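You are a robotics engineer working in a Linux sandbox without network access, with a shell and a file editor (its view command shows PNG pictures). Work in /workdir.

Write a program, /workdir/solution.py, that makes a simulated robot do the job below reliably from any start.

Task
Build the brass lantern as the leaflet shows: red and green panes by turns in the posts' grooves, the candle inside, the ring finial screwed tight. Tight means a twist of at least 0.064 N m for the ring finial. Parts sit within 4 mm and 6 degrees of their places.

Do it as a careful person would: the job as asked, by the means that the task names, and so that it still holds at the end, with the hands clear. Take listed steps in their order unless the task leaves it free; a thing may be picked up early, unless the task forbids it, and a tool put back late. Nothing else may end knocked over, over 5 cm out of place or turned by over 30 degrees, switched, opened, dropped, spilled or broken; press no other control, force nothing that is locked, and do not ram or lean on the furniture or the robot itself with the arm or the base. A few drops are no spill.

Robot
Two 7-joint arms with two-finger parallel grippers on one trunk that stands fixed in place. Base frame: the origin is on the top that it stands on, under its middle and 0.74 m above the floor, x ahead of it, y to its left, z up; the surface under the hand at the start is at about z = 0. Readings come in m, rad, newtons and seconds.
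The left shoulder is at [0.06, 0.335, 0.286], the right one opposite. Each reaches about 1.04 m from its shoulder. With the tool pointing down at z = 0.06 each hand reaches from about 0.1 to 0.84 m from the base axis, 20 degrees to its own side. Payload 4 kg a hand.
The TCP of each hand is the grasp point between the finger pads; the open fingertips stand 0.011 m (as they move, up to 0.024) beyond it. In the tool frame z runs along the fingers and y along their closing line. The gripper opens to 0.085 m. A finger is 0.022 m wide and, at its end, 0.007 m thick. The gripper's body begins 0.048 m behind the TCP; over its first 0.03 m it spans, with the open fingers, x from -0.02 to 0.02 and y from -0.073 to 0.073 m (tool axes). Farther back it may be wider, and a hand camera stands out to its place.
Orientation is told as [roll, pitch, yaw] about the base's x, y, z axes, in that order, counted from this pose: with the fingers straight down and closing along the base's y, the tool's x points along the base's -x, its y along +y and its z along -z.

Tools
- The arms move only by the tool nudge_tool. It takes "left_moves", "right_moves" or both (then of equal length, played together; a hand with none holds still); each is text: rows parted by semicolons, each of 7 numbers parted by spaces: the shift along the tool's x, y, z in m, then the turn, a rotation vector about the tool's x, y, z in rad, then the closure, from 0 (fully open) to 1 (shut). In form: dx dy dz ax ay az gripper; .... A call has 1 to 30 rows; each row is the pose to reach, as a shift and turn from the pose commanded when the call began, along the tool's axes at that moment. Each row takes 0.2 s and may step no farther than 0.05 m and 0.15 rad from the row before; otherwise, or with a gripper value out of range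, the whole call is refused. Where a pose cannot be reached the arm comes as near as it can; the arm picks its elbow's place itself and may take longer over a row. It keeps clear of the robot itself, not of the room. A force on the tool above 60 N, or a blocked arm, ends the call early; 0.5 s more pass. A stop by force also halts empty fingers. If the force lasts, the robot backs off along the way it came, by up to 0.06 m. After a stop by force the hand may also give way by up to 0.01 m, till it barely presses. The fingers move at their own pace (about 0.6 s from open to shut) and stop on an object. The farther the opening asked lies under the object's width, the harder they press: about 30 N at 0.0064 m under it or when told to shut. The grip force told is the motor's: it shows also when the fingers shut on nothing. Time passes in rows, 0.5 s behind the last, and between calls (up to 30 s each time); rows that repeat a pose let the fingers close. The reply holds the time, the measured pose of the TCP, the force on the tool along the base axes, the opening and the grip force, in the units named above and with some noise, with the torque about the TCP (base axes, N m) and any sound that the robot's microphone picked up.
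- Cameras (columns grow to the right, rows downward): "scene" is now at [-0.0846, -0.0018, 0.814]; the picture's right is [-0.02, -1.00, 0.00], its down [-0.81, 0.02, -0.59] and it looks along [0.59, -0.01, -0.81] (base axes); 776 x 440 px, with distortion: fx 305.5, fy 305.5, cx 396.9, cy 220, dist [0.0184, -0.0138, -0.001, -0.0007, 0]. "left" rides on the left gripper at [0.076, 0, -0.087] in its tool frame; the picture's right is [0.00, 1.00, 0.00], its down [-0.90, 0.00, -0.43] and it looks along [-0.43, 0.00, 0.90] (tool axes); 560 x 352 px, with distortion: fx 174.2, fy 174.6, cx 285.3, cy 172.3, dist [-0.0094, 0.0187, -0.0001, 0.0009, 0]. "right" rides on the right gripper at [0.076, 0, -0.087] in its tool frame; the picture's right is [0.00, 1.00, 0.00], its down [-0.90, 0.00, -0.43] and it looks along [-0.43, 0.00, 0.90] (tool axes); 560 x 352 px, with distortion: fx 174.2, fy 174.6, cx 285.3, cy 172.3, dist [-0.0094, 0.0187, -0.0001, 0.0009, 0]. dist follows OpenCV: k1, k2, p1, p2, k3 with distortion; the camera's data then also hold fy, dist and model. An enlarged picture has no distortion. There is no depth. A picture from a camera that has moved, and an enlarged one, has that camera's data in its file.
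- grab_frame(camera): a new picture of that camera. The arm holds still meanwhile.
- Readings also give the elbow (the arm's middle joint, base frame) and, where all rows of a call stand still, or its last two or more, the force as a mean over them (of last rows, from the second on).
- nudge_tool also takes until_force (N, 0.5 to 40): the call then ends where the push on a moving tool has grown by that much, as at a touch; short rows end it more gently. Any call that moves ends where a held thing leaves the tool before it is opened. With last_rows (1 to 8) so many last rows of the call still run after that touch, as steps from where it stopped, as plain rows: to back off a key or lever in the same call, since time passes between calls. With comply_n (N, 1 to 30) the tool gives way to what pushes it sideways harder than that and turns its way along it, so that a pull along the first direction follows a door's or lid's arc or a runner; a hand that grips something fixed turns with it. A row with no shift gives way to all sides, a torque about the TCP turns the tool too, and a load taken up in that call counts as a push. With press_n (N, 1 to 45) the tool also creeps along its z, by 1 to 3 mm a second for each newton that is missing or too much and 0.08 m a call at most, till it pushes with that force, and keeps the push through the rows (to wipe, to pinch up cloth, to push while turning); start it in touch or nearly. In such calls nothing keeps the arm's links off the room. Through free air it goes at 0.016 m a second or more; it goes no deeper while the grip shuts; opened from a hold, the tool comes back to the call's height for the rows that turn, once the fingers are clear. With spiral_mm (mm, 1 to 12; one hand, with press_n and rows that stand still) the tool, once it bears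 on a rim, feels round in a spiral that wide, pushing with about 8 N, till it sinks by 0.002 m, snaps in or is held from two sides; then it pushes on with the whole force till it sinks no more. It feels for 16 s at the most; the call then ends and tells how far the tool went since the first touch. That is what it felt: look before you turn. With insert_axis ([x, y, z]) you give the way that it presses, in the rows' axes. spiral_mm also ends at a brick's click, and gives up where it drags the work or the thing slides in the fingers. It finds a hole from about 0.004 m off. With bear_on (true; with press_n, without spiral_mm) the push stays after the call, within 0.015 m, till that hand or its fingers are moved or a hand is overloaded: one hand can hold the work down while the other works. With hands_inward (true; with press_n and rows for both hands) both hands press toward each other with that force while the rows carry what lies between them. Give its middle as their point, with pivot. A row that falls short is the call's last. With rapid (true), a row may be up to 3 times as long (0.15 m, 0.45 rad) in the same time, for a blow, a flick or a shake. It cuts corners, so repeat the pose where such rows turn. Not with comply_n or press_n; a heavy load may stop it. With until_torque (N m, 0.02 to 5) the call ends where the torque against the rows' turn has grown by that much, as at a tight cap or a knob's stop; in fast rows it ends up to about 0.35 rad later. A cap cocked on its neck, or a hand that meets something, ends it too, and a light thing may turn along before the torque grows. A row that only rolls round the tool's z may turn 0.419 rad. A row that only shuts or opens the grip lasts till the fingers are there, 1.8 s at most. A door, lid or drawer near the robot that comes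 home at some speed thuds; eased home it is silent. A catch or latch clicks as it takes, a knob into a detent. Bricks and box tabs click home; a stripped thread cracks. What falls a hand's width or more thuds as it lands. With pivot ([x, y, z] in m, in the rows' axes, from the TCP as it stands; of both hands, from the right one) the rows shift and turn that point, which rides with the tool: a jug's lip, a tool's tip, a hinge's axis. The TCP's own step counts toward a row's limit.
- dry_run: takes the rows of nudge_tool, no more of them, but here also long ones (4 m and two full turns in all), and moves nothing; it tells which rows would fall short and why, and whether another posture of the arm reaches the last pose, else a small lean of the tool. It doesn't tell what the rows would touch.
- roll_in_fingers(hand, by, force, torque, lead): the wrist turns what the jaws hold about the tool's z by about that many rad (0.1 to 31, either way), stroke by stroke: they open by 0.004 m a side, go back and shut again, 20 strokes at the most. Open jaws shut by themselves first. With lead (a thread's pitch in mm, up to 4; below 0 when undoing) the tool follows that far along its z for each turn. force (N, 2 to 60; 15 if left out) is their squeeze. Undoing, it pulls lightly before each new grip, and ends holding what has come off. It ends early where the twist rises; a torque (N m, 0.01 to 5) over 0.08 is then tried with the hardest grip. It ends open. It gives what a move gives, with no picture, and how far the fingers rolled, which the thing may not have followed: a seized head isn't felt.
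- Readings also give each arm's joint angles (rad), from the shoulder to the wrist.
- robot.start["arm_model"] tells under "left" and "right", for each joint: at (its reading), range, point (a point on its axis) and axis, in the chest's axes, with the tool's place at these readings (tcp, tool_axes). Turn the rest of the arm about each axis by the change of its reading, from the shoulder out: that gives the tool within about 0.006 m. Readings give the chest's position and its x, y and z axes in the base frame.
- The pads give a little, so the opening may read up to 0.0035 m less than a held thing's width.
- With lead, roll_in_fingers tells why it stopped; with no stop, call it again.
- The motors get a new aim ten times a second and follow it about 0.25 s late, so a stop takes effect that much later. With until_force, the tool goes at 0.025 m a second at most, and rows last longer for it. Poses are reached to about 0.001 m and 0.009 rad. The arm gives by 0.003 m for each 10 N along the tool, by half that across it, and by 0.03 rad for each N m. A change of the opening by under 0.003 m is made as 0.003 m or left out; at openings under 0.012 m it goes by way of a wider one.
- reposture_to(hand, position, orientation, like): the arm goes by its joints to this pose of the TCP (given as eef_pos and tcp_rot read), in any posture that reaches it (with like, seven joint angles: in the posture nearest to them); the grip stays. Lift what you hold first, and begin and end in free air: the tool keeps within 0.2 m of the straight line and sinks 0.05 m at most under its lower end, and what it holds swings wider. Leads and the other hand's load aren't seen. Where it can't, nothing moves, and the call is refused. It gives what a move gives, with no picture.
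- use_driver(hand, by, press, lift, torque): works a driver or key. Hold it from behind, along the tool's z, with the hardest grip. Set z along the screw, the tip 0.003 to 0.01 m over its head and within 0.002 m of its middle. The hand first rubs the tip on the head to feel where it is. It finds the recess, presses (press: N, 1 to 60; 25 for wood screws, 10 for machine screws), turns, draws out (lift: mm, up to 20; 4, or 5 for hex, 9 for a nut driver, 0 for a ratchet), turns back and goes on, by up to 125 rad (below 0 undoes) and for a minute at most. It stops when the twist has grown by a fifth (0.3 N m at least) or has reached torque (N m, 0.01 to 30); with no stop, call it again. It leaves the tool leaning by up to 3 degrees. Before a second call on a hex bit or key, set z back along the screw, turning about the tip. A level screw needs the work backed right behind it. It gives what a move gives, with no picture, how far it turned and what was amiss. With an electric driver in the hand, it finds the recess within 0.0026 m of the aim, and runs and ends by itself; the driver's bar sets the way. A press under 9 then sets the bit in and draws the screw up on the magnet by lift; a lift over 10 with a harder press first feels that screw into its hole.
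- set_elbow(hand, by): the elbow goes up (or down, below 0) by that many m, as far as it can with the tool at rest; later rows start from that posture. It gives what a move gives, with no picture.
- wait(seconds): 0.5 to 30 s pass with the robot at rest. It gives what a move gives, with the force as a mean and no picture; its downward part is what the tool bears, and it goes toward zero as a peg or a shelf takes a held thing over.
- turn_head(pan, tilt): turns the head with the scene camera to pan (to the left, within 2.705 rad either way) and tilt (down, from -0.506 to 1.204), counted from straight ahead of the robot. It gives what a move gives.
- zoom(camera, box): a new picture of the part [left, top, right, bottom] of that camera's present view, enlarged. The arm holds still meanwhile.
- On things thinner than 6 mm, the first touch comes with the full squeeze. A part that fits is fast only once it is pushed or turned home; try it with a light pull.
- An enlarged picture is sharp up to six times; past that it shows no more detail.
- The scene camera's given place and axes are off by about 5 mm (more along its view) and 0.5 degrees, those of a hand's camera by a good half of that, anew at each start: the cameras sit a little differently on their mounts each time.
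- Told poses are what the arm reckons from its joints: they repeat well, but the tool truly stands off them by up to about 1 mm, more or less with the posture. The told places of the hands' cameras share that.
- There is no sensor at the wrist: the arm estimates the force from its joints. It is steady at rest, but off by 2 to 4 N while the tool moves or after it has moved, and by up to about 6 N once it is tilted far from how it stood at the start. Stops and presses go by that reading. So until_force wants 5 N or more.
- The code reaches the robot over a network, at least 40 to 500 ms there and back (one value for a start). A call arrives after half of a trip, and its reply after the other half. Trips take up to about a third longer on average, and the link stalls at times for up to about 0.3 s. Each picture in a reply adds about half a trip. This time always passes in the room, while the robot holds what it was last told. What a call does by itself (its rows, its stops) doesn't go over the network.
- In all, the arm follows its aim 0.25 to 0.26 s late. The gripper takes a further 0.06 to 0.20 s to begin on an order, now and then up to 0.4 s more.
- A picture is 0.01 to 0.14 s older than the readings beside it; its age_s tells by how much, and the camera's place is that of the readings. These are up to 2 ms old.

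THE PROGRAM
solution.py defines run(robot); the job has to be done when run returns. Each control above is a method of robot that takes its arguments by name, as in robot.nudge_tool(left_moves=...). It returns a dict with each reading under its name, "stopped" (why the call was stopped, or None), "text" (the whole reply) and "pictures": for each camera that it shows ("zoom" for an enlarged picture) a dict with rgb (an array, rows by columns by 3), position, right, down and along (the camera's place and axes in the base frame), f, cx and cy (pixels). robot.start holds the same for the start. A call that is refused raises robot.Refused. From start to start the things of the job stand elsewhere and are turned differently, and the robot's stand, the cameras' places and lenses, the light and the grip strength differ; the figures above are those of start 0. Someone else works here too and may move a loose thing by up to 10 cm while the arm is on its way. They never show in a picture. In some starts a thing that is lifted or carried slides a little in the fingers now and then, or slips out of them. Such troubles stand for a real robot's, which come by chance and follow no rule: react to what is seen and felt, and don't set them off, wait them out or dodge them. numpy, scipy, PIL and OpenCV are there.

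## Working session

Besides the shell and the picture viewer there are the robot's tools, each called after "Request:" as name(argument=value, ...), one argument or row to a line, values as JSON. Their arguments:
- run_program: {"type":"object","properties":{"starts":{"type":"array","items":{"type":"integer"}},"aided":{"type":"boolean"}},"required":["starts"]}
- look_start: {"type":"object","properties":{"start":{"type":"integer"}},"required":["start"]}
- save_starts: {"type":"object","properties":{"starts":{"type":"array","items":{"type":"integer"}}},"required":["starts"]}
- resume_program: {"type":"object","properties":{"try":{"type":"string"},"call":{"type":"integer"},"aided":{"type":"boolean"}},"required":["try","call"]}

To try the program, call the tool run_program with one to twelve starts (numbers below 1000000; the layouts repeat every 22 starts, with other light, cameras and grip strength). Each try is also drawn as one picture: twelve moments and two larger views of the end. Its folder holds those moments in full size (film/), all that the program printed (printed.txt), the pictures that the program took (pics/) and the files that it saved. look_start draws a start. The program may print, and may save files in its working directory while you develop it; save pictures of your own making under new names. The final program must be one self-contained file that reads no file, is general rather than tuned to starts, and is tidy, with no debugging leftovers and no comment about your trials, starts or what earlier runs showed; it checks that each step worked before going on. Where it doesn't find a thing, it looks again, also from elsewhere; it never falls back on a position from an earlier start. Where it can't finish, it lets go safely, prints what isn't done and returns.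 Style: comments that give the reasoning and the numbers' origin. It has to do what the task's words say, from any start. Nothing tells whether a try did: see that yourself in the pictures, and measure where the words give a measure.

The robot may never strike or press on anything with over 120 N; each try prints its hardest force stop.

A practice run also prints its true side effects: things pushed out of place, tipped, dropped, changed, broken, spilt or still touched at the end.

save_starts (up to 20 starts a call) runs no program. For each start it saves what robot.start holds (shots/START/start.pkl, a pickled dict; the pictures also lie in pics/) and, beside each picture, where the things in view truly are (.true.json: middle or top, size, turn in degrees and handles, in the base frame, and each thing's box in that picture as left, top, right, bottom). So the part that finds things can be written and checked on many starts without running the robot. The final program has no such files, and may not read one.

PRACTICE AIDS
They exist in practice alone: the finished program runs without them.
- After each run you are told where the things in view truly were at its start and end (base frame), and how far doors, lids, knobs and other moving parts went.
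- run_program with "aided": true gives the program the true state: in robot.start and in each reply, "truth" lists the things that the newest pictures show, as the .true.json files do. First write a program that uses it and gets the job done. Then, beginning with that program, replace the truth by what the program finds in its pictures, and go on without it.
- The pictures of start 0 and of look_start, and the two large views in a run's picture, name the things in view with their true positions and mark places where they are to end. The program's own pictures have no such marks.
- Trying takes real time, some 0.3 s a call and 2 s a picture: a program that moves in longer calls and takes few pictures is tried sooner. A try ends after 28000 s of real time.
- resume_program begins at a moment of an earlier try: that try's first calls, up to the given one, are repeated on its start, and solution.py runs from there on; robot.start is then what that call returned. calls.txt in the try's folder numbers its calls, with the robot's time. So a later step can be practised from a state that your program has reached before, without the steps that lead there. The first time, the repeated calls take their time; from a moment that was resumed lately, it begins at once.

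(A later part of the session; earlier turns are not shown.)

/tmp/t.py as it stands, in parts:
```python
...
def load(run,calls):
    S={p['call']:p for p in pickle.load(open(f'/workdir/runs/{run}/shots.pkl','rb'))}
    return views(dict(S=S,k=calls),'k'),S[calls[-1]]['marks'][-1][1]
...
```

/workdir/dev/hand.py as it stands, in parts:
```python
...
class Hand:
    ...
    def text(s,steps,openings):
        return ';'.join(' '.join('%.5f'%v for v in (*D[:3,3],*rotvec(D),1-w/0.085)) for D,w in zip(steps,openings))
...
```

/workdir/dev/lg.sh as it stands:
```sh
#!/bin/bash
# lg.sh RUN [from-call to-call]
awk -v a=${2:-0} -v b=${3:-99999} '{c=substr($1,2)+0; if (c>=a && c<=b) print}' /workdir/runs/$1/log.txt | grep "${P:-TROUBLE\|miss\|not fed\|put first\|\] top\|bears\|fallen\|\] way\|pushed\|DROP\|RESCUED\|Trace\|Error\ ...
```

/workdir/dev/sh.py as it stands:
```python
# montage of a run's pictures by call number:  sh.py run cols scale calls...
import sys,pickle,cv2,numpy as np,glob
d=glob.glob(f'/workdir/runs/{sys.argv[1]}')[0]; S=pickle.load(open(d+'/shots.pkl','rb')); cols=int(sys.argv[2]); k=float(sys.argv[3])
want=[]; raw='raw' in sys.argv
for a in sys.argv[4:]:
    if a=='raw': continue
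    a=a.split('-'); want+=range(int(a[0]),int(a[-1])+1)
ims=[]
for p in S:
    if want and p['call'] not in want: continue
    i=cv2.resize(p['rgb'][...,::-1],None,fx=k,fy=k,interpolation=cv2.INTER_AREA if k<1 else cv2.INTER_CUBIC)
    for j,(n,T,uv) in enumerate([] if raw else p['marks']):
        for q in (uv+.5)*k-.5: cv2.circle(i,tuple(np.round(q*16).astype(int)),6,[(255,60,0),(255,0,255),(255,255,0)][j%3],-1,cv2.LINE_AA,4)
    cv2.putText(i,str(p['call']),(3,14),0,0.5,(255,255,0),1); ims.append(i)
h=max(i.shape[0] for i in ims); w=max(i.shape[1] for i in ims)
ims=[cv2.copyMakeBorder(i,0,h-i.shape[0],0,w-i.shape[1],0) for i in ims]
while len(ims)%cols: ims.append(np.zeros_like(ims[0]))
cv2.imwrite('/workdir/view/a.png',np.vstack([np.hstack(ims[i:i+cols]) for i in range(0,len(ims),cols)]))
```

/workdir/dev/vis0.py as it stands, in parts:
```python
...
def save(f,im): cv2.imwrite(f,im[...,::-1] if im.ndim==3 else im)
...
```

```bash
cd /workdir; P='.' W=175 dev/lg.sh 045_start6 282 306 | grep -v "   T \|\] see\|\] held"; echo; P='.' W=175 dev/lg.sh 045_start12 436 462 | grep -v "   T \|\] see"
```

```text
[283 609]    . nudge l [0.5008 0.2332 0.0698] F [0.1, 0.3, -0.9] M [-0.03, 0.04, 0.04] w 0.0584 q7 -0.312  
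[284 612]    . nudge l [0.5014 0.2326 0.0411] F [1.0, -1.1, 0.5] M [0.16, 0.1, 0.13] w 0.0584 q7 -0.323  
[285 613]    . nudge l [0.5021 0.2325 0.0431] F [1.6, -0.2, 4.7] M [0.27, 0.36, 0.01] w 0.0504 q7 -0.326  
[285 613] gripped 0.0504 [500.4 233.1  43.1] y-1.6 t179.2
[286 619]    . nudge l [ 0.4781 -0.0633  0.2522] F [1.1, -1.0, 3.5] M [0.59, -0.11, -0.35] w 0.0504 q7 -0.744  
[287 622]    . nudge r [ 0.4687 -0.078   0.3688] F [0.7, -1.1, -0.5] M [0.18, 0.15, 0.03] w 0.0205 q7 0.906  
[288 622] believe green pane 0.71 tint 0.93 [472.1 -82.7 219.6] y157.2 t1.2 [0.02 0.01 1.  ]
[289 627]    . nudge r [ 0.4715 -0.0819  0.3652] F [-1.1, -1.3, 1.5] M [0.2, -0.07, -0.1] w 0.0205 q7 -0.93  
[290 627] believe green pane 0.71 tint 0.79 [472.5 -83.  218.2] y158.3 t0.9 [0.01 0.01 1.  ]
[291 628]    . nudge r [ 0.4726 -0.0808  0.3533] F [-0.3, -0.1, 0.9] M [-0.03, 0.12, 0.06] w 0.0205 q7 -0.913  
[292 630]    . nudge r [ 0.4728 -0.081   0.3231] F [-1.4, -1.1, 0.6] M [0.14, -0.13, -0.04] w 0.0205 q7 -0.913  
[293 632]    . nudge r [ 0.4727 -0.0811  0.3232] F [-1.4, -1.0, 0.8] M [0.11, -0.12, -0.01] w 0.0032 q7 -0.911  
[293 632] gripped 0.0032 [474.1 -81.7 323.2] y-21.8 t179.1
[294 633]    . nudge l [ 0.478  -0.0634  0.2522] F [0.9, 0.0, 3.4] M [0.5, -0.07, -0.24] w 0.0708 q7 -0.744  
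[295 634]    . nudge l [0.5487 0.1129 0.2522] F [0.3, 0.5, 4.8] M [0.63, -0.14, -0.22] w 0.0708 q7 -0.888  
[296 639]    . nudge l [0.451  0.4493 0.3307] F [1.6, 0.9, 0.3] M [-0.14, 0.14, 0.0] w 0.0851 q7 0.082  
[297 640]    . nudge r [ 0.4728 -0.0817  0.3235] F [-0.8, -1.2, 1.1] M [0.06, 0.0, -0.14] w 0.0032 q7 -0.911  
[297 640] RESCUED green pane attempt 1
[298 644]    . nudge r [0.6305 0.045  0.2527] F [1.7, -2.3, 0.8] M [0.39, 0.31, -0.03] w 0.0032 q7 0.679  {'right hand out of reach, approached as far as the arm can': 'row 14
[298 644] TROUBLE the right hand cannot reach its aim
[299 646]    . nudge r [ 0.5585 -0.0041  0.3592] F [-1.1, -2.0, 0.1] M [0.23, -0.07, 0.13] w 0.0032 q7 0.649  
[300 648]    . repos r [ 0.4998 -0.3801  0.36  ] F [0.2, 0.0, 1.1] M [-0.12, 0.16, -0.03] w 0.0032 q7 0.126  
[301 649]    . nudge r [ 0.5    -0.3799  0.3598] F [-0.3, 0.0, 1.2] M [-0.12, 0.11, -0.04] w 0.0032 q7 0.126  
[302 654]    . nudge r [0.5114 0.2063 0.1983] F [-1.2, -0.8, -0.1] M [0.1, 0.03, 0.06] w 0.0032 q7 -2.484  {'right hand out of reach, approached as far as the arm can': 'row 1
[302 654] TROUBLE the right hand cannot reach its aim
[303 656]    . nudge r [0.4426 0.1227 0.3594] F [-0.4, -0.8, -2.1] M [0.14, 0.08, 0.04] w 0.0032 q7 -2.426  
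[304 664]    . repos r [ 0.4995 -0.3804  0.36  ] F [-0.6, -0.5, -1.0] M [0.04, 0.03, 0.05] w 0.0032 q7 0.117  
[305 665]    . nudge r [ 0.4996 -0.3803  0.3599] F [-0.9, -0.1, -0.6] M [0.0, 0.0, 0.06] w 0.0032 q7 0.115  
[306 671]    . nudge r [0.5127 0.2094 0.1916] F [0.4, -2.0, -0.9] M [0.21, 0.19, -0.02] w 0.0032 q7 -2.475  {'right hand out of reach, approached as far as the arm can': 'row 
[306 671] TROUBLE the right hand cannot reach its aim

[436 944]    . nudge r [ 0.3503 -0.3534  0.2293] F [0.3, 1.0, -0.1] M [-0.11, -0.07, -0.15] w 0.0 q7 0.033  
[437 947]    . nudge r [0.4226 0.0153 0.2461] F [-1.4, 0.4, 1.4] M [-0.1, -0.36, -0.01] w 0.0851 q7 -0.867  
[438 947] STATE roof
[439 950]    . nudge r [ 0.4418 -0.2887  0.33  ] F [-0.5, 2.3, 1.1] M [-0.29, -0.13, -0.07] w 0.0851 q7 -0.12  
[441 952]    . nudge r [ 0.4915 -0.4098  0.329 ] F [-1.2, 1.4, 1.7] M [-0.19, -0.07, -0.05] w 0.0851 q7 0.192  
[442 952] survey roof []
[443 955]    . nudge r [ 0.5506 -0.2108  0.332 ] F [-0.4, 1.5, 1.6] M [-0.21, -0.02, 0.03] w 0.0851 q7 -0.262  
[445 957]    . nudge r [ 0.5007 -0.089   0.3291] F [0.8, 0.1, 1.2] M [0.08, 0.01, -0.01] w 0.0851 q7 -0.538  
[446 957] survey roof []
[447 960]    . nudge r [ 0.5233 -0.438   0.3298] F [0.6, 0.7, 0.5] M [-0.25, 0.08, -0.05] w 0.0851 q7 0.246  
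[449 962]    . nudge r [ 0.5711 -0.56    0.329 ] F [-0.9, 0.7, 1.9] M [-0.14, 0.0, -0.04] w 0.0851 q7 0.452  
[450 962] survey roof []
[451 965]    . nudge r [ 0.402  -0.4404  0.3288] F [-1.1, 1.0, 0.4] M [-0.02, -0.22, -0.08] w 0.0851 q7 0.321  
[453 966]    . nudge r [ 0.3496 -0.3188  0.3293] F [0.2, -0.2, 1.3] M [0.04, 0.0, -0.1] w 0.0851 q7 -0.031  
[454 966] survey roof [(0.53, '[ 203. -398.    4.] y12.0 t0.0')]
[455 970]    . nudge r [ 0.1382 -0.4087  0.2229] F [-0.5, 0.7, 1.4] M [-0.16, -0.13, -0.13] w 0.0416 q7 0.667  {'right hand out of reach, approached as far as the arm can': "r
[455 970] TROUBLE the right hand cannot reach its aim
[456 971]    . nudge r [ 0.1387 -0.4073  0.361 ] F [-0.6, -1.3, 0.6] M [0.21, 0.06, -0.14] w 0.0416 q7 0.63  
[457 975]    . repos r [ 0.5004 -0.3802  0.3598] F [-0.6, 0.5, 0.9] M [-0.23, -0.22, 0.05] w 0.0416 q7 0.12  
[457 975] STATE roof
[458 976]    . nudge r [ 0.4904 -0.4095  0.3305] F [-0.4, 0.3, 1.1] M [-0.1, -0.01, -0.05] w 0.0416 q7 0.199  
[460 977]    . nudge r [ 0.4415 -0.2878  0.3291] F [-0.7, -0.3, 2.3] M [0.1, -0.04, -0.1] w 0.0416 q7 -0.127  
[461 977] survey roof []
[462 980]    . nudge r [ 0.5511 -0.2105  0.332 ] F [-1.7, 0.1, 1.0] M [-0.12, -0.25, -0.01] w 0.0416 q7 -0.264  
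```

```bash
cd /workdir; P='.' W=200 dev/lg.sh 045_start7 264 272 | grep -v "   T "; echo; P='.' W=200 dev/lg.sh 045_start19 179 187 | grep -v "   T "; grep -h "STATE\|fallen" runs/045_start7/log.txt | sed -n 8,14p | cut -c1-150
```

```text
[264 551]    . nudge l [0.4721 0.0796 0.3363] F [-0.4, -0.4, 2.1] M [0.19, 0.0, -0.05] w 0.0155 q7 0.471  
[264 551] DROP post 5 from [474.4  80.3 219.3] y20.9 t0.2
[265 553]    . nudge l [0.4802 0.0153 0.3078] F [0.5, 1.1, 2.4] M [-0.03, 0.17, -0.07] w 0.0277 q7 1.108  {'heard': 'thud'}
[266 554]    . nudge l [0.4802 0.0155 0.3078] F [0.6, 1.1, 2.5] M [-0.02, 0.18, -0.07] w 0.0 q7 1.108  
[266 554] TROUBLE the post slipped out of the fingers
[267 558]    . nudge l [0.4197 0.0004 0.2312] F [0.0, 1.8, 1.6] M [-0.09, -0.06, 0.02] w 0.0853 q7 -0.848  
[268 558] see base 0.56 top [ 0.3  0.5 -0. ] [-0.  -0.   0.1]
[268 558] see cup 0.55 top [-0.5  0.5 -0.6] [ 0.  -0.3 -0. ]
[268 558] see candle 0.91 top [-0.7 -0.4  0.8] [-0.  -0.1 -0. ]
[268 558] see post 0.66 top [ 0.2 -0.4 -0.2] [ 0.1 -0.1 -0.2]
[268 558] see post 0.59 top [-0.2 -0.  -0.2] [-0.5  0.1 -0.1]
[268 558] see post 0.64 top [-0.3 -0.3 -0.2] [ 0.6  0.1 -0.1]
[268 558] see post 0.58 top [-0.8 -0.7 -0.5] [-0.  -0.3 -1.1]
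[269 561]    . nudge l [ 0.4887 -0.0001  0.1289] F [0.4, 0.8, -0.1] M [-0.08, -0.09, -0.01] w 0.0853 q7 -0.838 stopped in row 5 (left hand): the force on the tool passed its limit at 62 N (the reading
[269 561] TROUBLE the left hand was stopped: stopped in row 5 (left hand): the force on the tool passed its limit at 62 N (the readings are from after the stop); the commanded pose is now the measured
[270 561]    . nudge l [ 0.4858 -0.004   0.171 ] F [-0.5, 1.4, 1.9] M [-0.15, -0.12, 0.04] w 0.0853 q7 -0.817  {'stops so far': '1, the hardest at 62 N'}
[271 563]    . nudge l [0.4209 0.0007 0.2309] F [1.3, 0.6, 1.6] M [0.15, 0.08, 0.02] w 0.0853 q7 -0.845  {'stops so far': '1, the hardest at 62 N'}
[272 563] see base 0.55 top [ 0.2 -0.3 -0. ] [ 0. -0. -0.]
[272 563] see cup 0.56 top [-0.1  0.3 -0.6] [ 0.1 -0.2 -0. ]
[272 563] see candle 0.89 top [0.1 0.1 0.8] [0.1 0.1 0. ]
[272 563] see post 0.64 top [-0.1  0.  -0.2] [-0.1  0.2  0.2]
[272 563] see post 0.59 top [ 0.3  0.2 -0.1] [0.3 0.1 0.9]
[272 563] see post 0.65 top [ 0.1  0.1 -0.2] [-0.1 -0.1  0.1]
[272 563] see post 0.56 top [-0.3 -0.  -0.5] [ 0.1 -0.3  0.6]

[179 356]    . nudge r [ 0.4559 -0.158   0.1255] F [-0.8, -1.4, 0.7] M [0.2, -0.25, 0.02] w 0.0156 q7 -1.888  
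[179 356] gripped 0.0156 [ 456.8 -156.6  125.5] y-89.6 t179.6
[179 356] DROP post 2 from [ 458.4 -155.8    8.5] y0.4 t0.4
[180 357]    . nudge r [ 0.4562 -0.1586  0.2392] F [0.1, -1.5, 0.5] M [0.21, -0.11, -0.07] w 0.0277 q7 -1.904  
[181 359]    . nudge r [ 0.4562 -0.1586  0.2393] F [-0.1, -1.1, 0.7] M [0.18, -0.08, 0.0] w 0.0 q7 -1.913  
[181 359] TROUBLE the post slipped out of the fingers
[182 362]    . nudge r [0.354  0.0519 0.23  ] F [0.9, -1.4, 0.0] M [0.17, -0.06, -0.14] w 0.0851 q7 -1.023  
[183 362] see base 0.62 top [-0.2  0.7 -0. ] [ 0. -0.  0.]
[183 362] see cup 0.53 top [ 0.1 -0.9 -0.7] [-0.1 -0.2  0. ]
[183 362] see candle 0.9 top [ 0.2 -0.1  0.8] [ 0.   0.1 -0. ]
[183 362] see post 0.65 top [ 0.8  0.3 -0.4] [-0.1  0.2  0. ]
[183 362] see post 0.61 top [-0.5 -0.2 -0.3] [-0.4 -0.  -0.9]
[183 362] see post 0.64 top [ 0.6  0.6 -0.5] [0.  0.4 0.2]
[184 364]    . nudge r [0.418  0.0513 0.1337] F [-1.1, -1.3, 1.7] M [0.3, -0.22, -0.03] w 0.0851 q7 -0.96 stopped in row 5 (right hand): the force on the tool passed its limit at 60 N (the reading {'s
[184 364] TROUBLE the right hand was stopped: stopped in row 5 (right hand): the force on the tool passed its limit at 60 N (the readings are from after the stop); the commanded pose is now the measur
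[185 365]    . nudge r [0.4177 0.0509 0.174 ] F [0.7, -0.4, -0.1] M [-0.09, 0.02, -0.06] w 0.0851 q7 -0.948  {'stops so far': '1, the hardest at 60 N'}
[186 366]    . nudge r [0.3552 0.052  0.2299] F [0.4, 0.5, 1.0] M [0.08, -0.07, -0.11] w 0.0851 q7 -1.031  {'stops so far': '1, the hardest at 60 N'}
[187 366] see base 0.63 top [-0.9 -0.3 -0. ] [ 0.  -0.  -0.1]
[187 366] see cup 0.58 top [ 0.2  0.2 -0.7] [-0.2 -0.1 -0. ]
[187 366] see candle 0.91 top [ 0.5 -0.1  0.8] [ 0.1  0.2 -0. ]
[187 366] see post 0.66 top [ 0.6 -0.4 -0.3] [-0.1 -0.  -0.4]
[187 366] see post 0.63 top [ 0.9 -0.2 -0.3] [ 0.2 -0.3 -0.5]
[187 366] see post 0.67 top [ 0.5 -0.2 -0.4] [0.  0.  0.1]
[196 399] STATE post
[211 427] STATE post
[217 451] fallen post 0.68 mid [ 370.8 -181.1    9.9] [-0.68 -0.74  0.  ] [ 0.64 -0.59  0.48]
[241 500] STATE post
[248 518] fallen post 0.67 mid [480.2 -88.3  28.6] [-0.31  0.91  0.28] [0.95 0.32 0.  ]
[278 575] STATE post
[292 612] STATE post
```

```bash
cd /workdir; ls runs/045_start12/film | tail -4; python3 - <<'E'
from PIL import Image, ImageDraw
import glob
ims=[]
for s in (1,3,5,9,12,17):
    im=Image.open(f'runs/045_start{s}/film.png').convert('RGB'); w,h=im.size
    c=im.crop((40,700,600,940)).resize((784,336),Image.LANCZOS); ImageDraw.Draw(c).text((3,3),str(s),fill=(0,255,255)); ims.append(c)
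o=Image.new('RGB',(1568,1008))
for k,c in enumerate(ims): o.paste(c,(784*(k%2),336*(k//2)))
o.save('view/a.png')
E
```

```text
08_758s.png
09_909s.png
10_1064s.png
11_1216s.png
```

View /workdir/view/a.png

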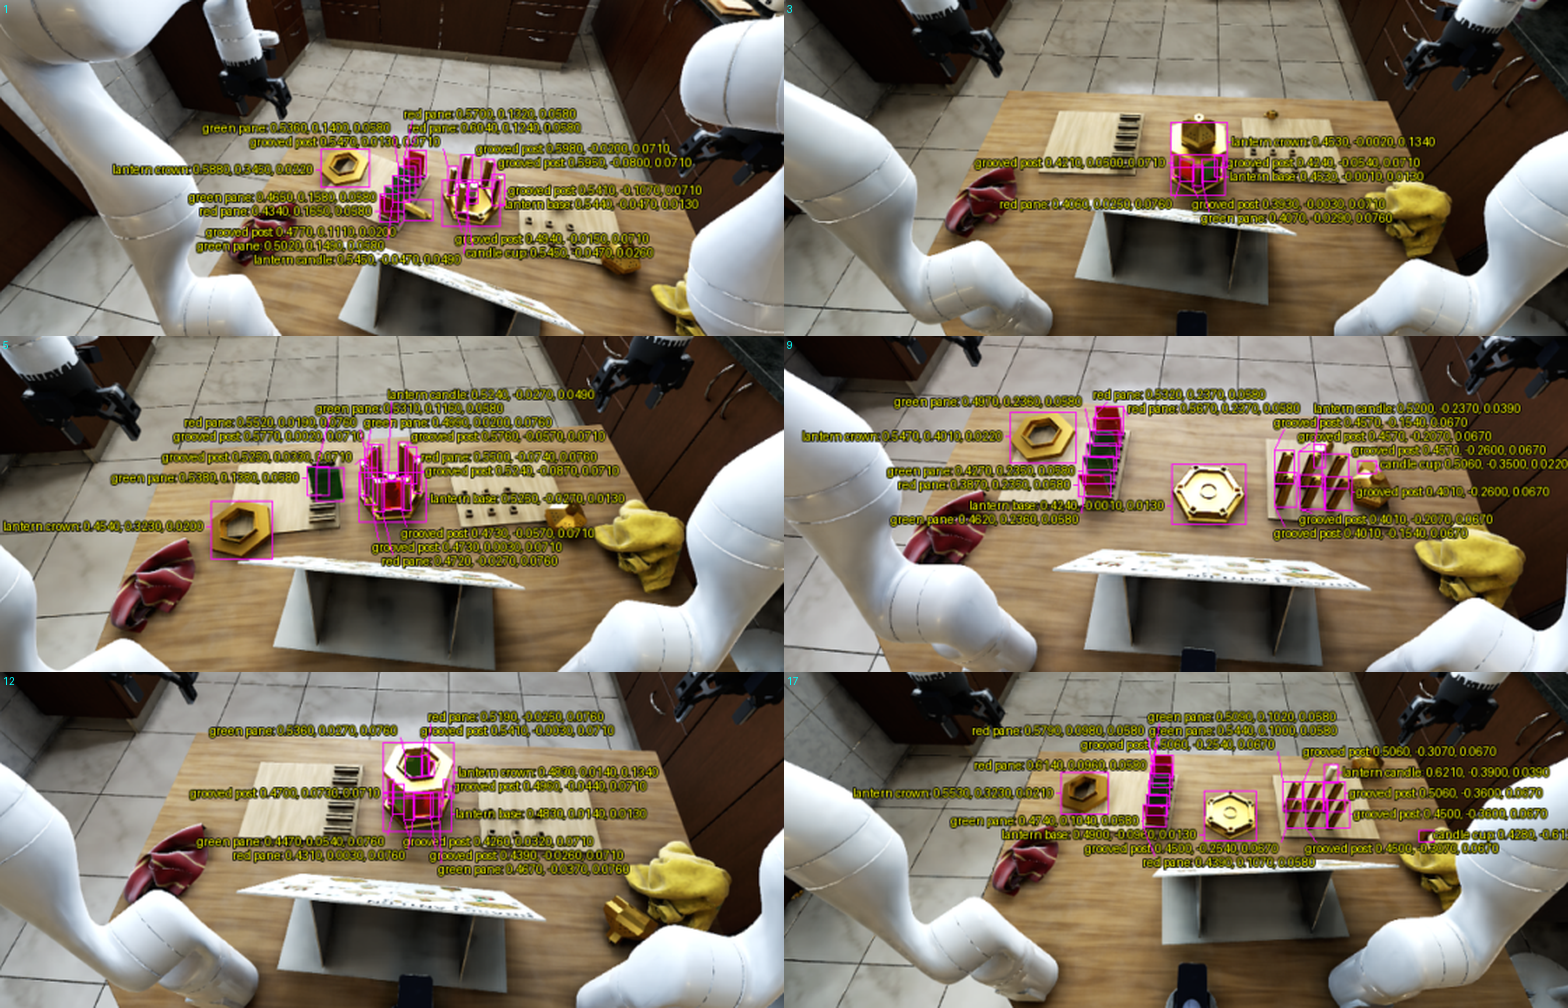

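```bash
cd /workdir; for x in "9 86 135" "3 56 106" "3 440 532" "17 146 210"; do set -- $x; echo "== $1"; P='survey\|believe\|rim' W=130 dev/lg.sh 045_start$1 $2 $3 | cut -d' ' -f1,3- ; done
```

```text
== 9
[94 survey cup [(0.71, '[ 504.3 -350.     4. ] y0.0 t0.0')]
[96 believe cup 0.53 tint 1.0 [ 505.6 -351.6    8.1] y90.0 t2.7 [0.05 0.01 1.  ]
[101 survey cup [(0.64, '[ 498.3 -350.     6. ] y90.0 t20.1')]
[103 believe cup 0.52 tint 1.0 [ 506.  -350.8    8.2] y45.0 t2.5 [ 0.03 -0.03  1.  ]
[108 survey cup []
[112 survey cup []
[116 survey cup []
[120 survey cup []
[124 survey cup []
[129 survey cup [(0.46, '[354.  239.9  19. ] y-123.4 t90.0')]
[131 believe cup 0.01 tint 0.09 [354.  239.9  19. ] y-123.4 t90.0 [-0.5   0.87  0.  ]
== 3
[65 survey finial [(0.57, '[ 635.  -218.4    4. ] y135.0 t0.0')]
[67 believe finial 0.45 tint 0.89 [ 640.6 -215.7   11. ] y134.5 t4.7 [-0.08 -0.03  1.  ]
[72 survey finial [(0.47, '[ 632.  -218.4    4. ] y135.0 t0.0')]
[74 believe finial 0.46 tint 0.88 [ 640.9 -215.9   11.7] y112.5 t5.6 [-0.1  -0.02  1.  ]
[76 believe finial 0.3 tint 0.77 [ 633.7 -219.2    9.3] y112.9 t14.8 [0.23 0.1  0.97]
[81 survey finial []
[85 survey finial []
[89 survey finial []
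[93 survey finial []
[97 survey finial []
[102 survey finial []
[106 survey finial []
== 3
[442 survey finial []
[447 survey finial [(0.59, '[ 638. -213.    4.] y22.5 t0.0')]
[449 believe finial 0.44 tint 0.9 [ 638.  -215.2    6.1] y45.0 t3.0 [-0.05 -0.02  1.  ]
[454 survey finial [(0.48, '[ 632. -219.    4.] y135.0 t0.0')]
[456 believe finial 0.46 tint 0.83 [ 639.1 -216.6   11.8] y0.1 t5.9 [-0.1   0.03  0.99]
[458 believe finial 0.31 tint 0.77 [ 631.5 -218.2    9.5] y-0.6 t14.9 [0.24 0.1  0.97]
[463 survey finial []
[467 survey finial []
[471 survey finial []
[475 survey finial []
[479 survey finial []
[484 survey finial []
[488 survey finial []
[492 survey finial []
[496 survey finial []
[500 survey finial []
[504 survey finial []
[508 survey finial []
[513 survey finial []
[517 survey finial []
[521 survey finial []
[525 survey finial []
[529 survey finial [(0.45, '[ 400.5 -549.3   17.9] y170.0 t90.0'), (0.45, '[ 351.5 -555.3   17.9] y-170.0 t90.0')]
[531 believe finial 0.37 tint 0.88 [ 423.  -574.    22.9] y-74.2 t85.0 [-0.32  0.94  0.09]
== 17
[154 survey cup [(0.45, '[ 411.8 -156.8   19. ] y136.6 t90.0')]
[156 believe cup 0.63 tint 1.0 [ 455.8 -124.7   18.8] y-153.3 t93.6 [-0.88 -0.47 -0.06]
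[158 believe cup 0.16 tint 0.51 [ 457.3 -128.1   22.2] y-153.3 t93.5 [-0.88 -0.46 -0.06]
[163 survey cup []
[168 survey cup []
[173 survey cup []
[177 survey cup [(0.65, '[ 425.6 -624.8   19. ] y-163.4 t90.0')]
[179 believe cup 0.47 tint 0.76 [ 424.5 -627.4   17.6] y79.8 t91.5 [ 0.19  0.98 -0.03]
[184 survey cup [(0.46, '[ 411.8 -159.8   19. ] y136.6 t90.0')]
[186 believe cup 0.67 tint 1.0 [ 455.8 -124.6   19.2] y-151.8 t93.7 [-0.88 -0.47 -0.06]
[188 believe cup 0.16 tint 0.55 [ 457.4 -128.    22.3] y-154.7 t93.7 [-0.88 -0.46 -0.06]
[193 survey cup []
[198 survey cup []
[203 survey cup []
[207 survey cup [(0.55, '[ 425. -608.    6.] y90.0 t20.1')]
[209 believe cup 0.47 tint 0.78 [ 424.3 -627.4   18.8] y81.9 t91.3 [ 0.2   0.98 -0.02]
```

```bash
cd /workdir; python3 dev/sh.py 045_start9 2 1 96 103; cp view/a.png /tmp/a1.png; python3 dev/sh.py 045_start3 2 1 67 76; cp view/a.png /tmp/a2.png; python3 dev/sh.py 045_start17 2 1 156 179; python3 - <<'E'
from PIL import Image
ims=[Image.open(f) for f in ('/tmp/a1.png','/tmp/a2.png','/workdir/view/a.png')]
o=Image.new('RGB',(ims[0].width,sum(i.height for i in ims))); y=0
for i in ims: o.paste(i,(0,y)); y+=i.height
o.save('/workdir/view/a.png')
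E
```

```text
(no output)
```

View /workdir/view/a.png

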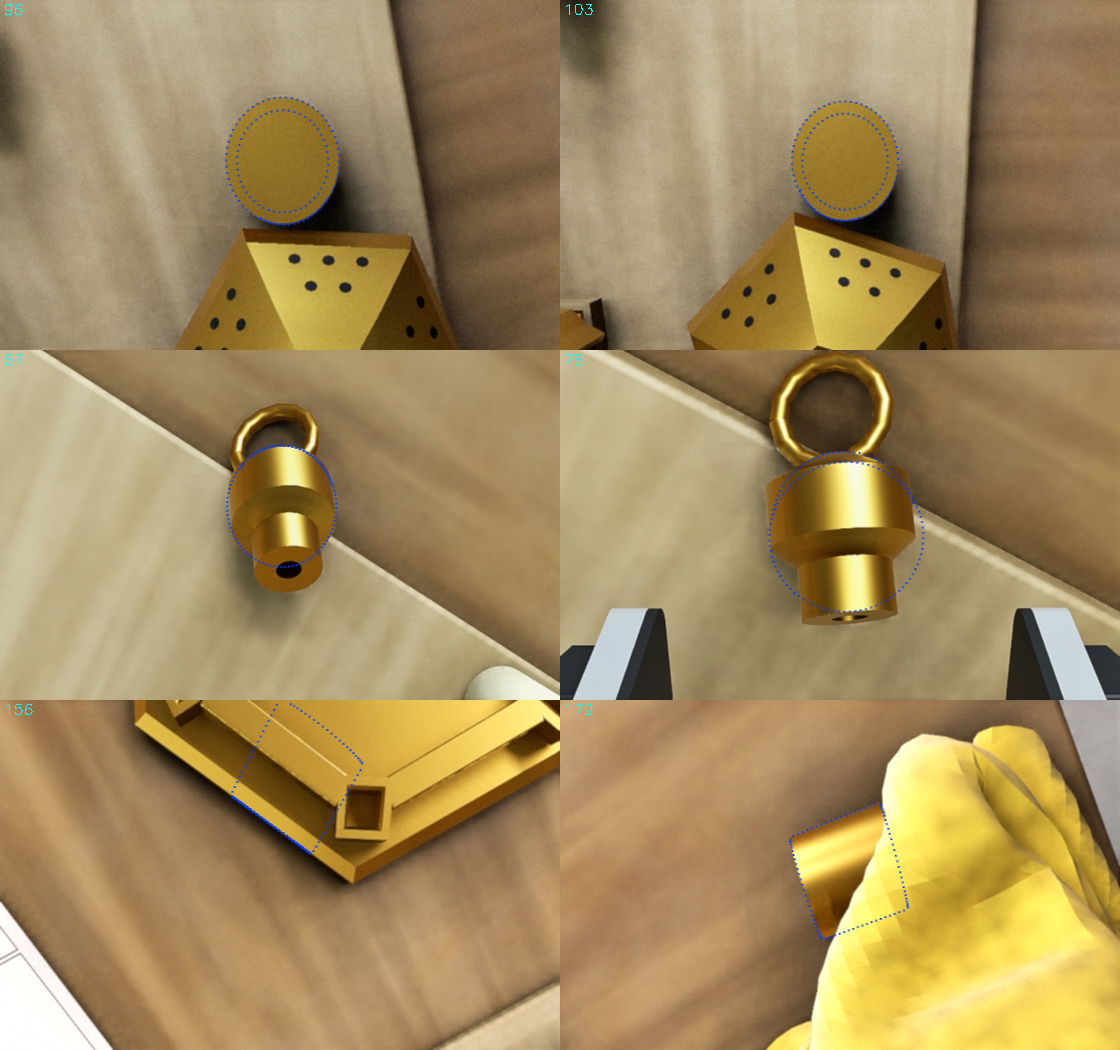

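```bash
cd /workdir; for x in "1 270 335" "19 196 300" "5 424 500"; do set -- $x; echo "== $1"; P='sorted\|fallen\|believe\|\] way\|drag\|gripped\|TROUBLE\|leaning' W=150 dev/lg.sh 045_start$1 $2 $3 | cut -d' ' -f1,3- | head -34; done; python3 - <<'E'
import pickle
for s,a,b in ((1,272,300),(19,196,262),(5,440,482)):
    print(s,[p['call'] for p in pickle.load(open(f'/workdir/runs/045_start{s}/shots.pkl','rb')) if a<=p['call']<=b])
E
```

```text
== 1
[272 TROUBLE the post slipped out of the fingers
[280 sorted post 0.51 mid [474.4 111.9  13.8] [0.14 0.99 0.09]
[286 fallen post 0.31 mid [477.4 112.2  16.6] [0.16 0.97 0.18] [-0.14 -0.16  0.98]
[286 TROUBLE the post is not where it fell
[293 sorted post 0.48 mid [479.1 125.1   6.6] [-0.18 -0.98 -0.12]
[300 sorted post 0.38 mid [460.5  70.   68.9] [0.01 0.01 1.  ]
[307 sorted post 0.47 mid [484.8 130.   21.5] [-0.21 -0.97 -0.09]
[319 sorted post 0.49 mid [473.6 123.   32. ] [-0.24 -0.96 -0.11]
[326 sorted post 0.28 mid [ 569.2 -288.2   65.1] [ 0.02 -0.02  1.  ]
[332 sorted post 0.42 mid [ 284.5 -511.4   64.5] [0.04 0.03 1.  ]
[332 TROUBLE no post is to be seen
== 19
[196 leaning 0.65 0.65 [ 0.   -0.01  1.  ] [ 0. -0.  1.]
[196 believe post 0.7 tint 0.96 [ 457.2 -102.6    8.2] y0.4 t0.3 [ 0.   -0.01  1.  ]
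[199 gripped 0.0156 [ 455.7 -103.   124.8] y-89.6 t179.7
[208 leaning 0.6 0.61 [ 0.   -0.01  1.  ] [ 0.   -0.01  1.  ]
[208 believe post 0.65 tint 0.96 [ 457.2 -209.     8.5] y-0.2 t0.6 [ 0.   -0.01  1.  ]
[211 gripped 0.0156 [ 455.7 -210.5  125.9] y90.0 t179.4
[224 fallen post 0.67 mid [ 385.9 -140.    16.2] [-0.87 -0.49 -0.  ] [-0.3   0.55 -0.78]
[224 way 2.38 0.02 [ 405.9 -127.8   26.3] y29.0 t179.8 held [35.   0.  11.3] y-90.0 t90.0 end [474.2  69.5 255. ] y-5.0 t90.0 True
[228 TROUBLE the fingers met something on their way to the post
[235 sorted post 0.79 mid [ 387.1 -139.9   15.7] [-0.87 -0.49 -0.01]
[241 fallen post 0.63 mid [ 386.1 -140.1   15.9] [-0.87 -0.49 -0.  ] [-0.3   0.55 -0.78]
[241 way 2.4 0.02 [ 417.5 -121.5   26.1] y29.1 t179.8 held [22.   0.  11.3] y-90.0 t90.0 end [474.2  69.5 255. ] y-5.0 t90.0 True
[245 TROUBLE the fingers met something on their way to the post
[252 sorted post 0.78 mid [ 387.1 -140.1   16. ] [-0.87 -0.49 -0.  ]
[258 fallen post 0.61 mid [ 386.  -139.9   15.8] [-0.87 -0.49  0.  ] [-0.31  0.55 -0.77]
[258 drag [ 27.7 -11.5   0. ] [ 386.  -139.9   39.8] y60.0 t180.0
[262 TROUBLE the post had to be moved to a freer place
[269 sorted post 0.79 mid [ 388.  -139.2   15.7] [-0.88 -0.48 -0.01]
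[275 fallen post 0.61 mid [ 387.6 -139.3   16.1] [-0.88 -0.47 -0.  ] [-0.29  0.55 -0.78]
[275 way 2.3 0.02 [ 407.8 -127.3   26.2] y28.2 t179.8 held [35.   0.  11.3] y-90.0 t90.0 end [474.2  69.5 255. ] y-5.0 t90.0 True
[279 TROUBLE the fingers met something on their way to the post
[286 sorted post 0.78 mid [ 388.5 -139.4   16.9] [-0.88 -0.47 -0.03]
[292 fallen post 0.64 mid [ 387.6 -139.4   16.2] [-0.88 -0.47 -0.  ] [-0.3   0.55 -0.78]
[292 way 2.35 0.02 [ 419.3 -121.2   26.3] y28.2 t179.9 held [22.   0.  11.3] y-90.0 t90.0 end [474.2  69.5 255. ] y-5.0 t90.0 True
[296 TROUBLE the fingers met something on their way to the post
== 5
[430 sorted red pane 0.95 mid [673.4 134.5  12.2] [-0.97  0.05  0.22]
[430 sorted red pane 0.91 mid [448.2 147.5  58.2] [ 0.11 -0.01  0.99]
[430 sorted green pane 0.68 mid [513.9 119.2  57.5] [ 0.13 -0.01  0.99]
[430 sorted green pane 0.5 mid [518.9 142.8  57.2] [ 0.09 -0.02  1.  ]
[436 fallen red pane 0.73 mid [673.5 134.3  13.8] [-0.97  0.05  0.24] [-0.05 -1.    0.  ]
[436 way 1.57 0.05 [687.7 133.6  25.7] y-2.8 t178.6 held [33.8  0.  24.6] y90.0 t105.0 end [475.5 -66.1 259. ] y68.4 t105.0 True
[440 gripped 0.05 [687.6 133.8  25.7] y-3.0 t178.6
[443 believe red pane 0.83 tint 0.89 [468.4 -81.5 219.8] y-22.0 t1.1 [-0.01 -0.01  1.  ]
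[445 believe red pane 0.59 tint 0.78 [469.8 -82.5 218.9] y-22.0 t1.9 [-0.03 -0.01  1.  ]
[448 gripped 0.0036 [466.2 -83.6 323.7] y-22.2 t178.1
[464 leaning 0.45 0.77 [ 0.14 -0.01  0.99] [ 0.18 -0.01  0.98]
[464 believe green pane 0.78 tint 0.55 [501.1 119.9   8.7] y87.4 t10.2 [ 0.18 -0.01  0.98]
[467 gripped 0.0076 [520.3 118.9 111.6] y-92.7 t170.2
[468 TROUBLE the fingers missed the green pane
[475 sorted red pane 0.79 mid [448.4 147.7  57.5] [ 0.1  -0.01  1.  ]
[475 sorted green pane 0.68 mid [521.6 124.5  60. ] [-0.04 -0.13  0.99]
[475 sorted green pane 0.51 mid [517.8 142.3  57.1] [ 0.11 -0.01  0.99]
[477 leaning 0.7 0.7 [ 0.09 -0.01  1.  ] [ 0.09 -0.01  1.  ]
[477 believe green pane 0.74 tint 0.74 [513.6 142.4   8. ] y87.7 t5.5 [ 0.09 -0.01  1.  ]
[480 gripped 0.008 [523.5 141.  112.4] y87.7 t174.3
[481 TROUBLE the fingers missed the green pane
[488 sorted red pane 0.8 mid [450.9 146.7  58.1] [ 0.1  -0.01  0.99]
[488 sorted green pane 0.66 mid [524.2 123.4  60.3] [-0.04 -0.12  0.99]
[488 sorted green pane 0.51 mid [520.1 142.   57.5] [ 0.11 -0.02  0.99]
[490 leaning 0.64 0.68 [ 0.07 -0.01  1.  ] [ 0.06 -0.01  1.  ]
[490 believe green pane 0.7 tint 0.97 [519.  142.5   8.4] y87.6 t3.9 [ 0.07 -0.01  1.  ]
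[493 gripped 0.008 [525.3 141.6 113.4] y-92.4 t175.4
[494 TROUBLE the fingers missed the green pane
1 [274, 276, 278, 280, 282, 284, 286, 289, 291, 293, 296, 298, 300]
19 [196, 201, 206, 208, 213, 218, 220, 222, 224, 231, 233, 235, 237, 239, 241, 248, 250, 252, 254, 256, 258]
5 [443, 445, 454, 461, 464, 471, 473, 475, 477]
```

```bash
cd /workdir; ls dev/src; wc -l dev/src/*; df -h /workdir | tail -1; ls runs | tail -20
```

```text
a_head.py
b_shapes.py
c_vision.py
d_hand.py
e_job.py
t_a.py
t_all.py
t_data.py
t_drop.py
t_drop2.py
t_fin.py
t_gen.py
t_go.py
t_ref.py
t_twist.py
t_x.py
t_y.py
z_dev.py
   110 dev/src/a_head.py
   297 dev/src/b_shapes.py
   263 dev/src/c_vision.py
   237 dev/src/d_hand.py
  1279 dev/src/e_job.py
    26 dev/src/t_a.py
    11 dev/src/t_all.py
    58 dev/src/t_data.py
    68 dev/src/t_drop.py
    49 dev/src/t_drop2.py
     8 dev/src/t_fin.py
    13 dev/src/t_gen.py
     9 dev/src/t_go.py
    11 dev/src/t_ref.py
    14 dev/src/t_twist.py
    15 dev/src/t_x.py
    10 dev/src/t_y.py
    56 dev/src/z_dev.py
  2534 total
/dev/vda        252G  6.9G   75G   9% /
043_start171
043_start172
043_start173
043_start176
043_start177
043_start178
043_start179
044_start176
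045_start1
045_start10
045_start12
045_start14
045_start15
045_start17
045_start19
045_start3
045_start5
045_start6
045_start7
045_start9
```

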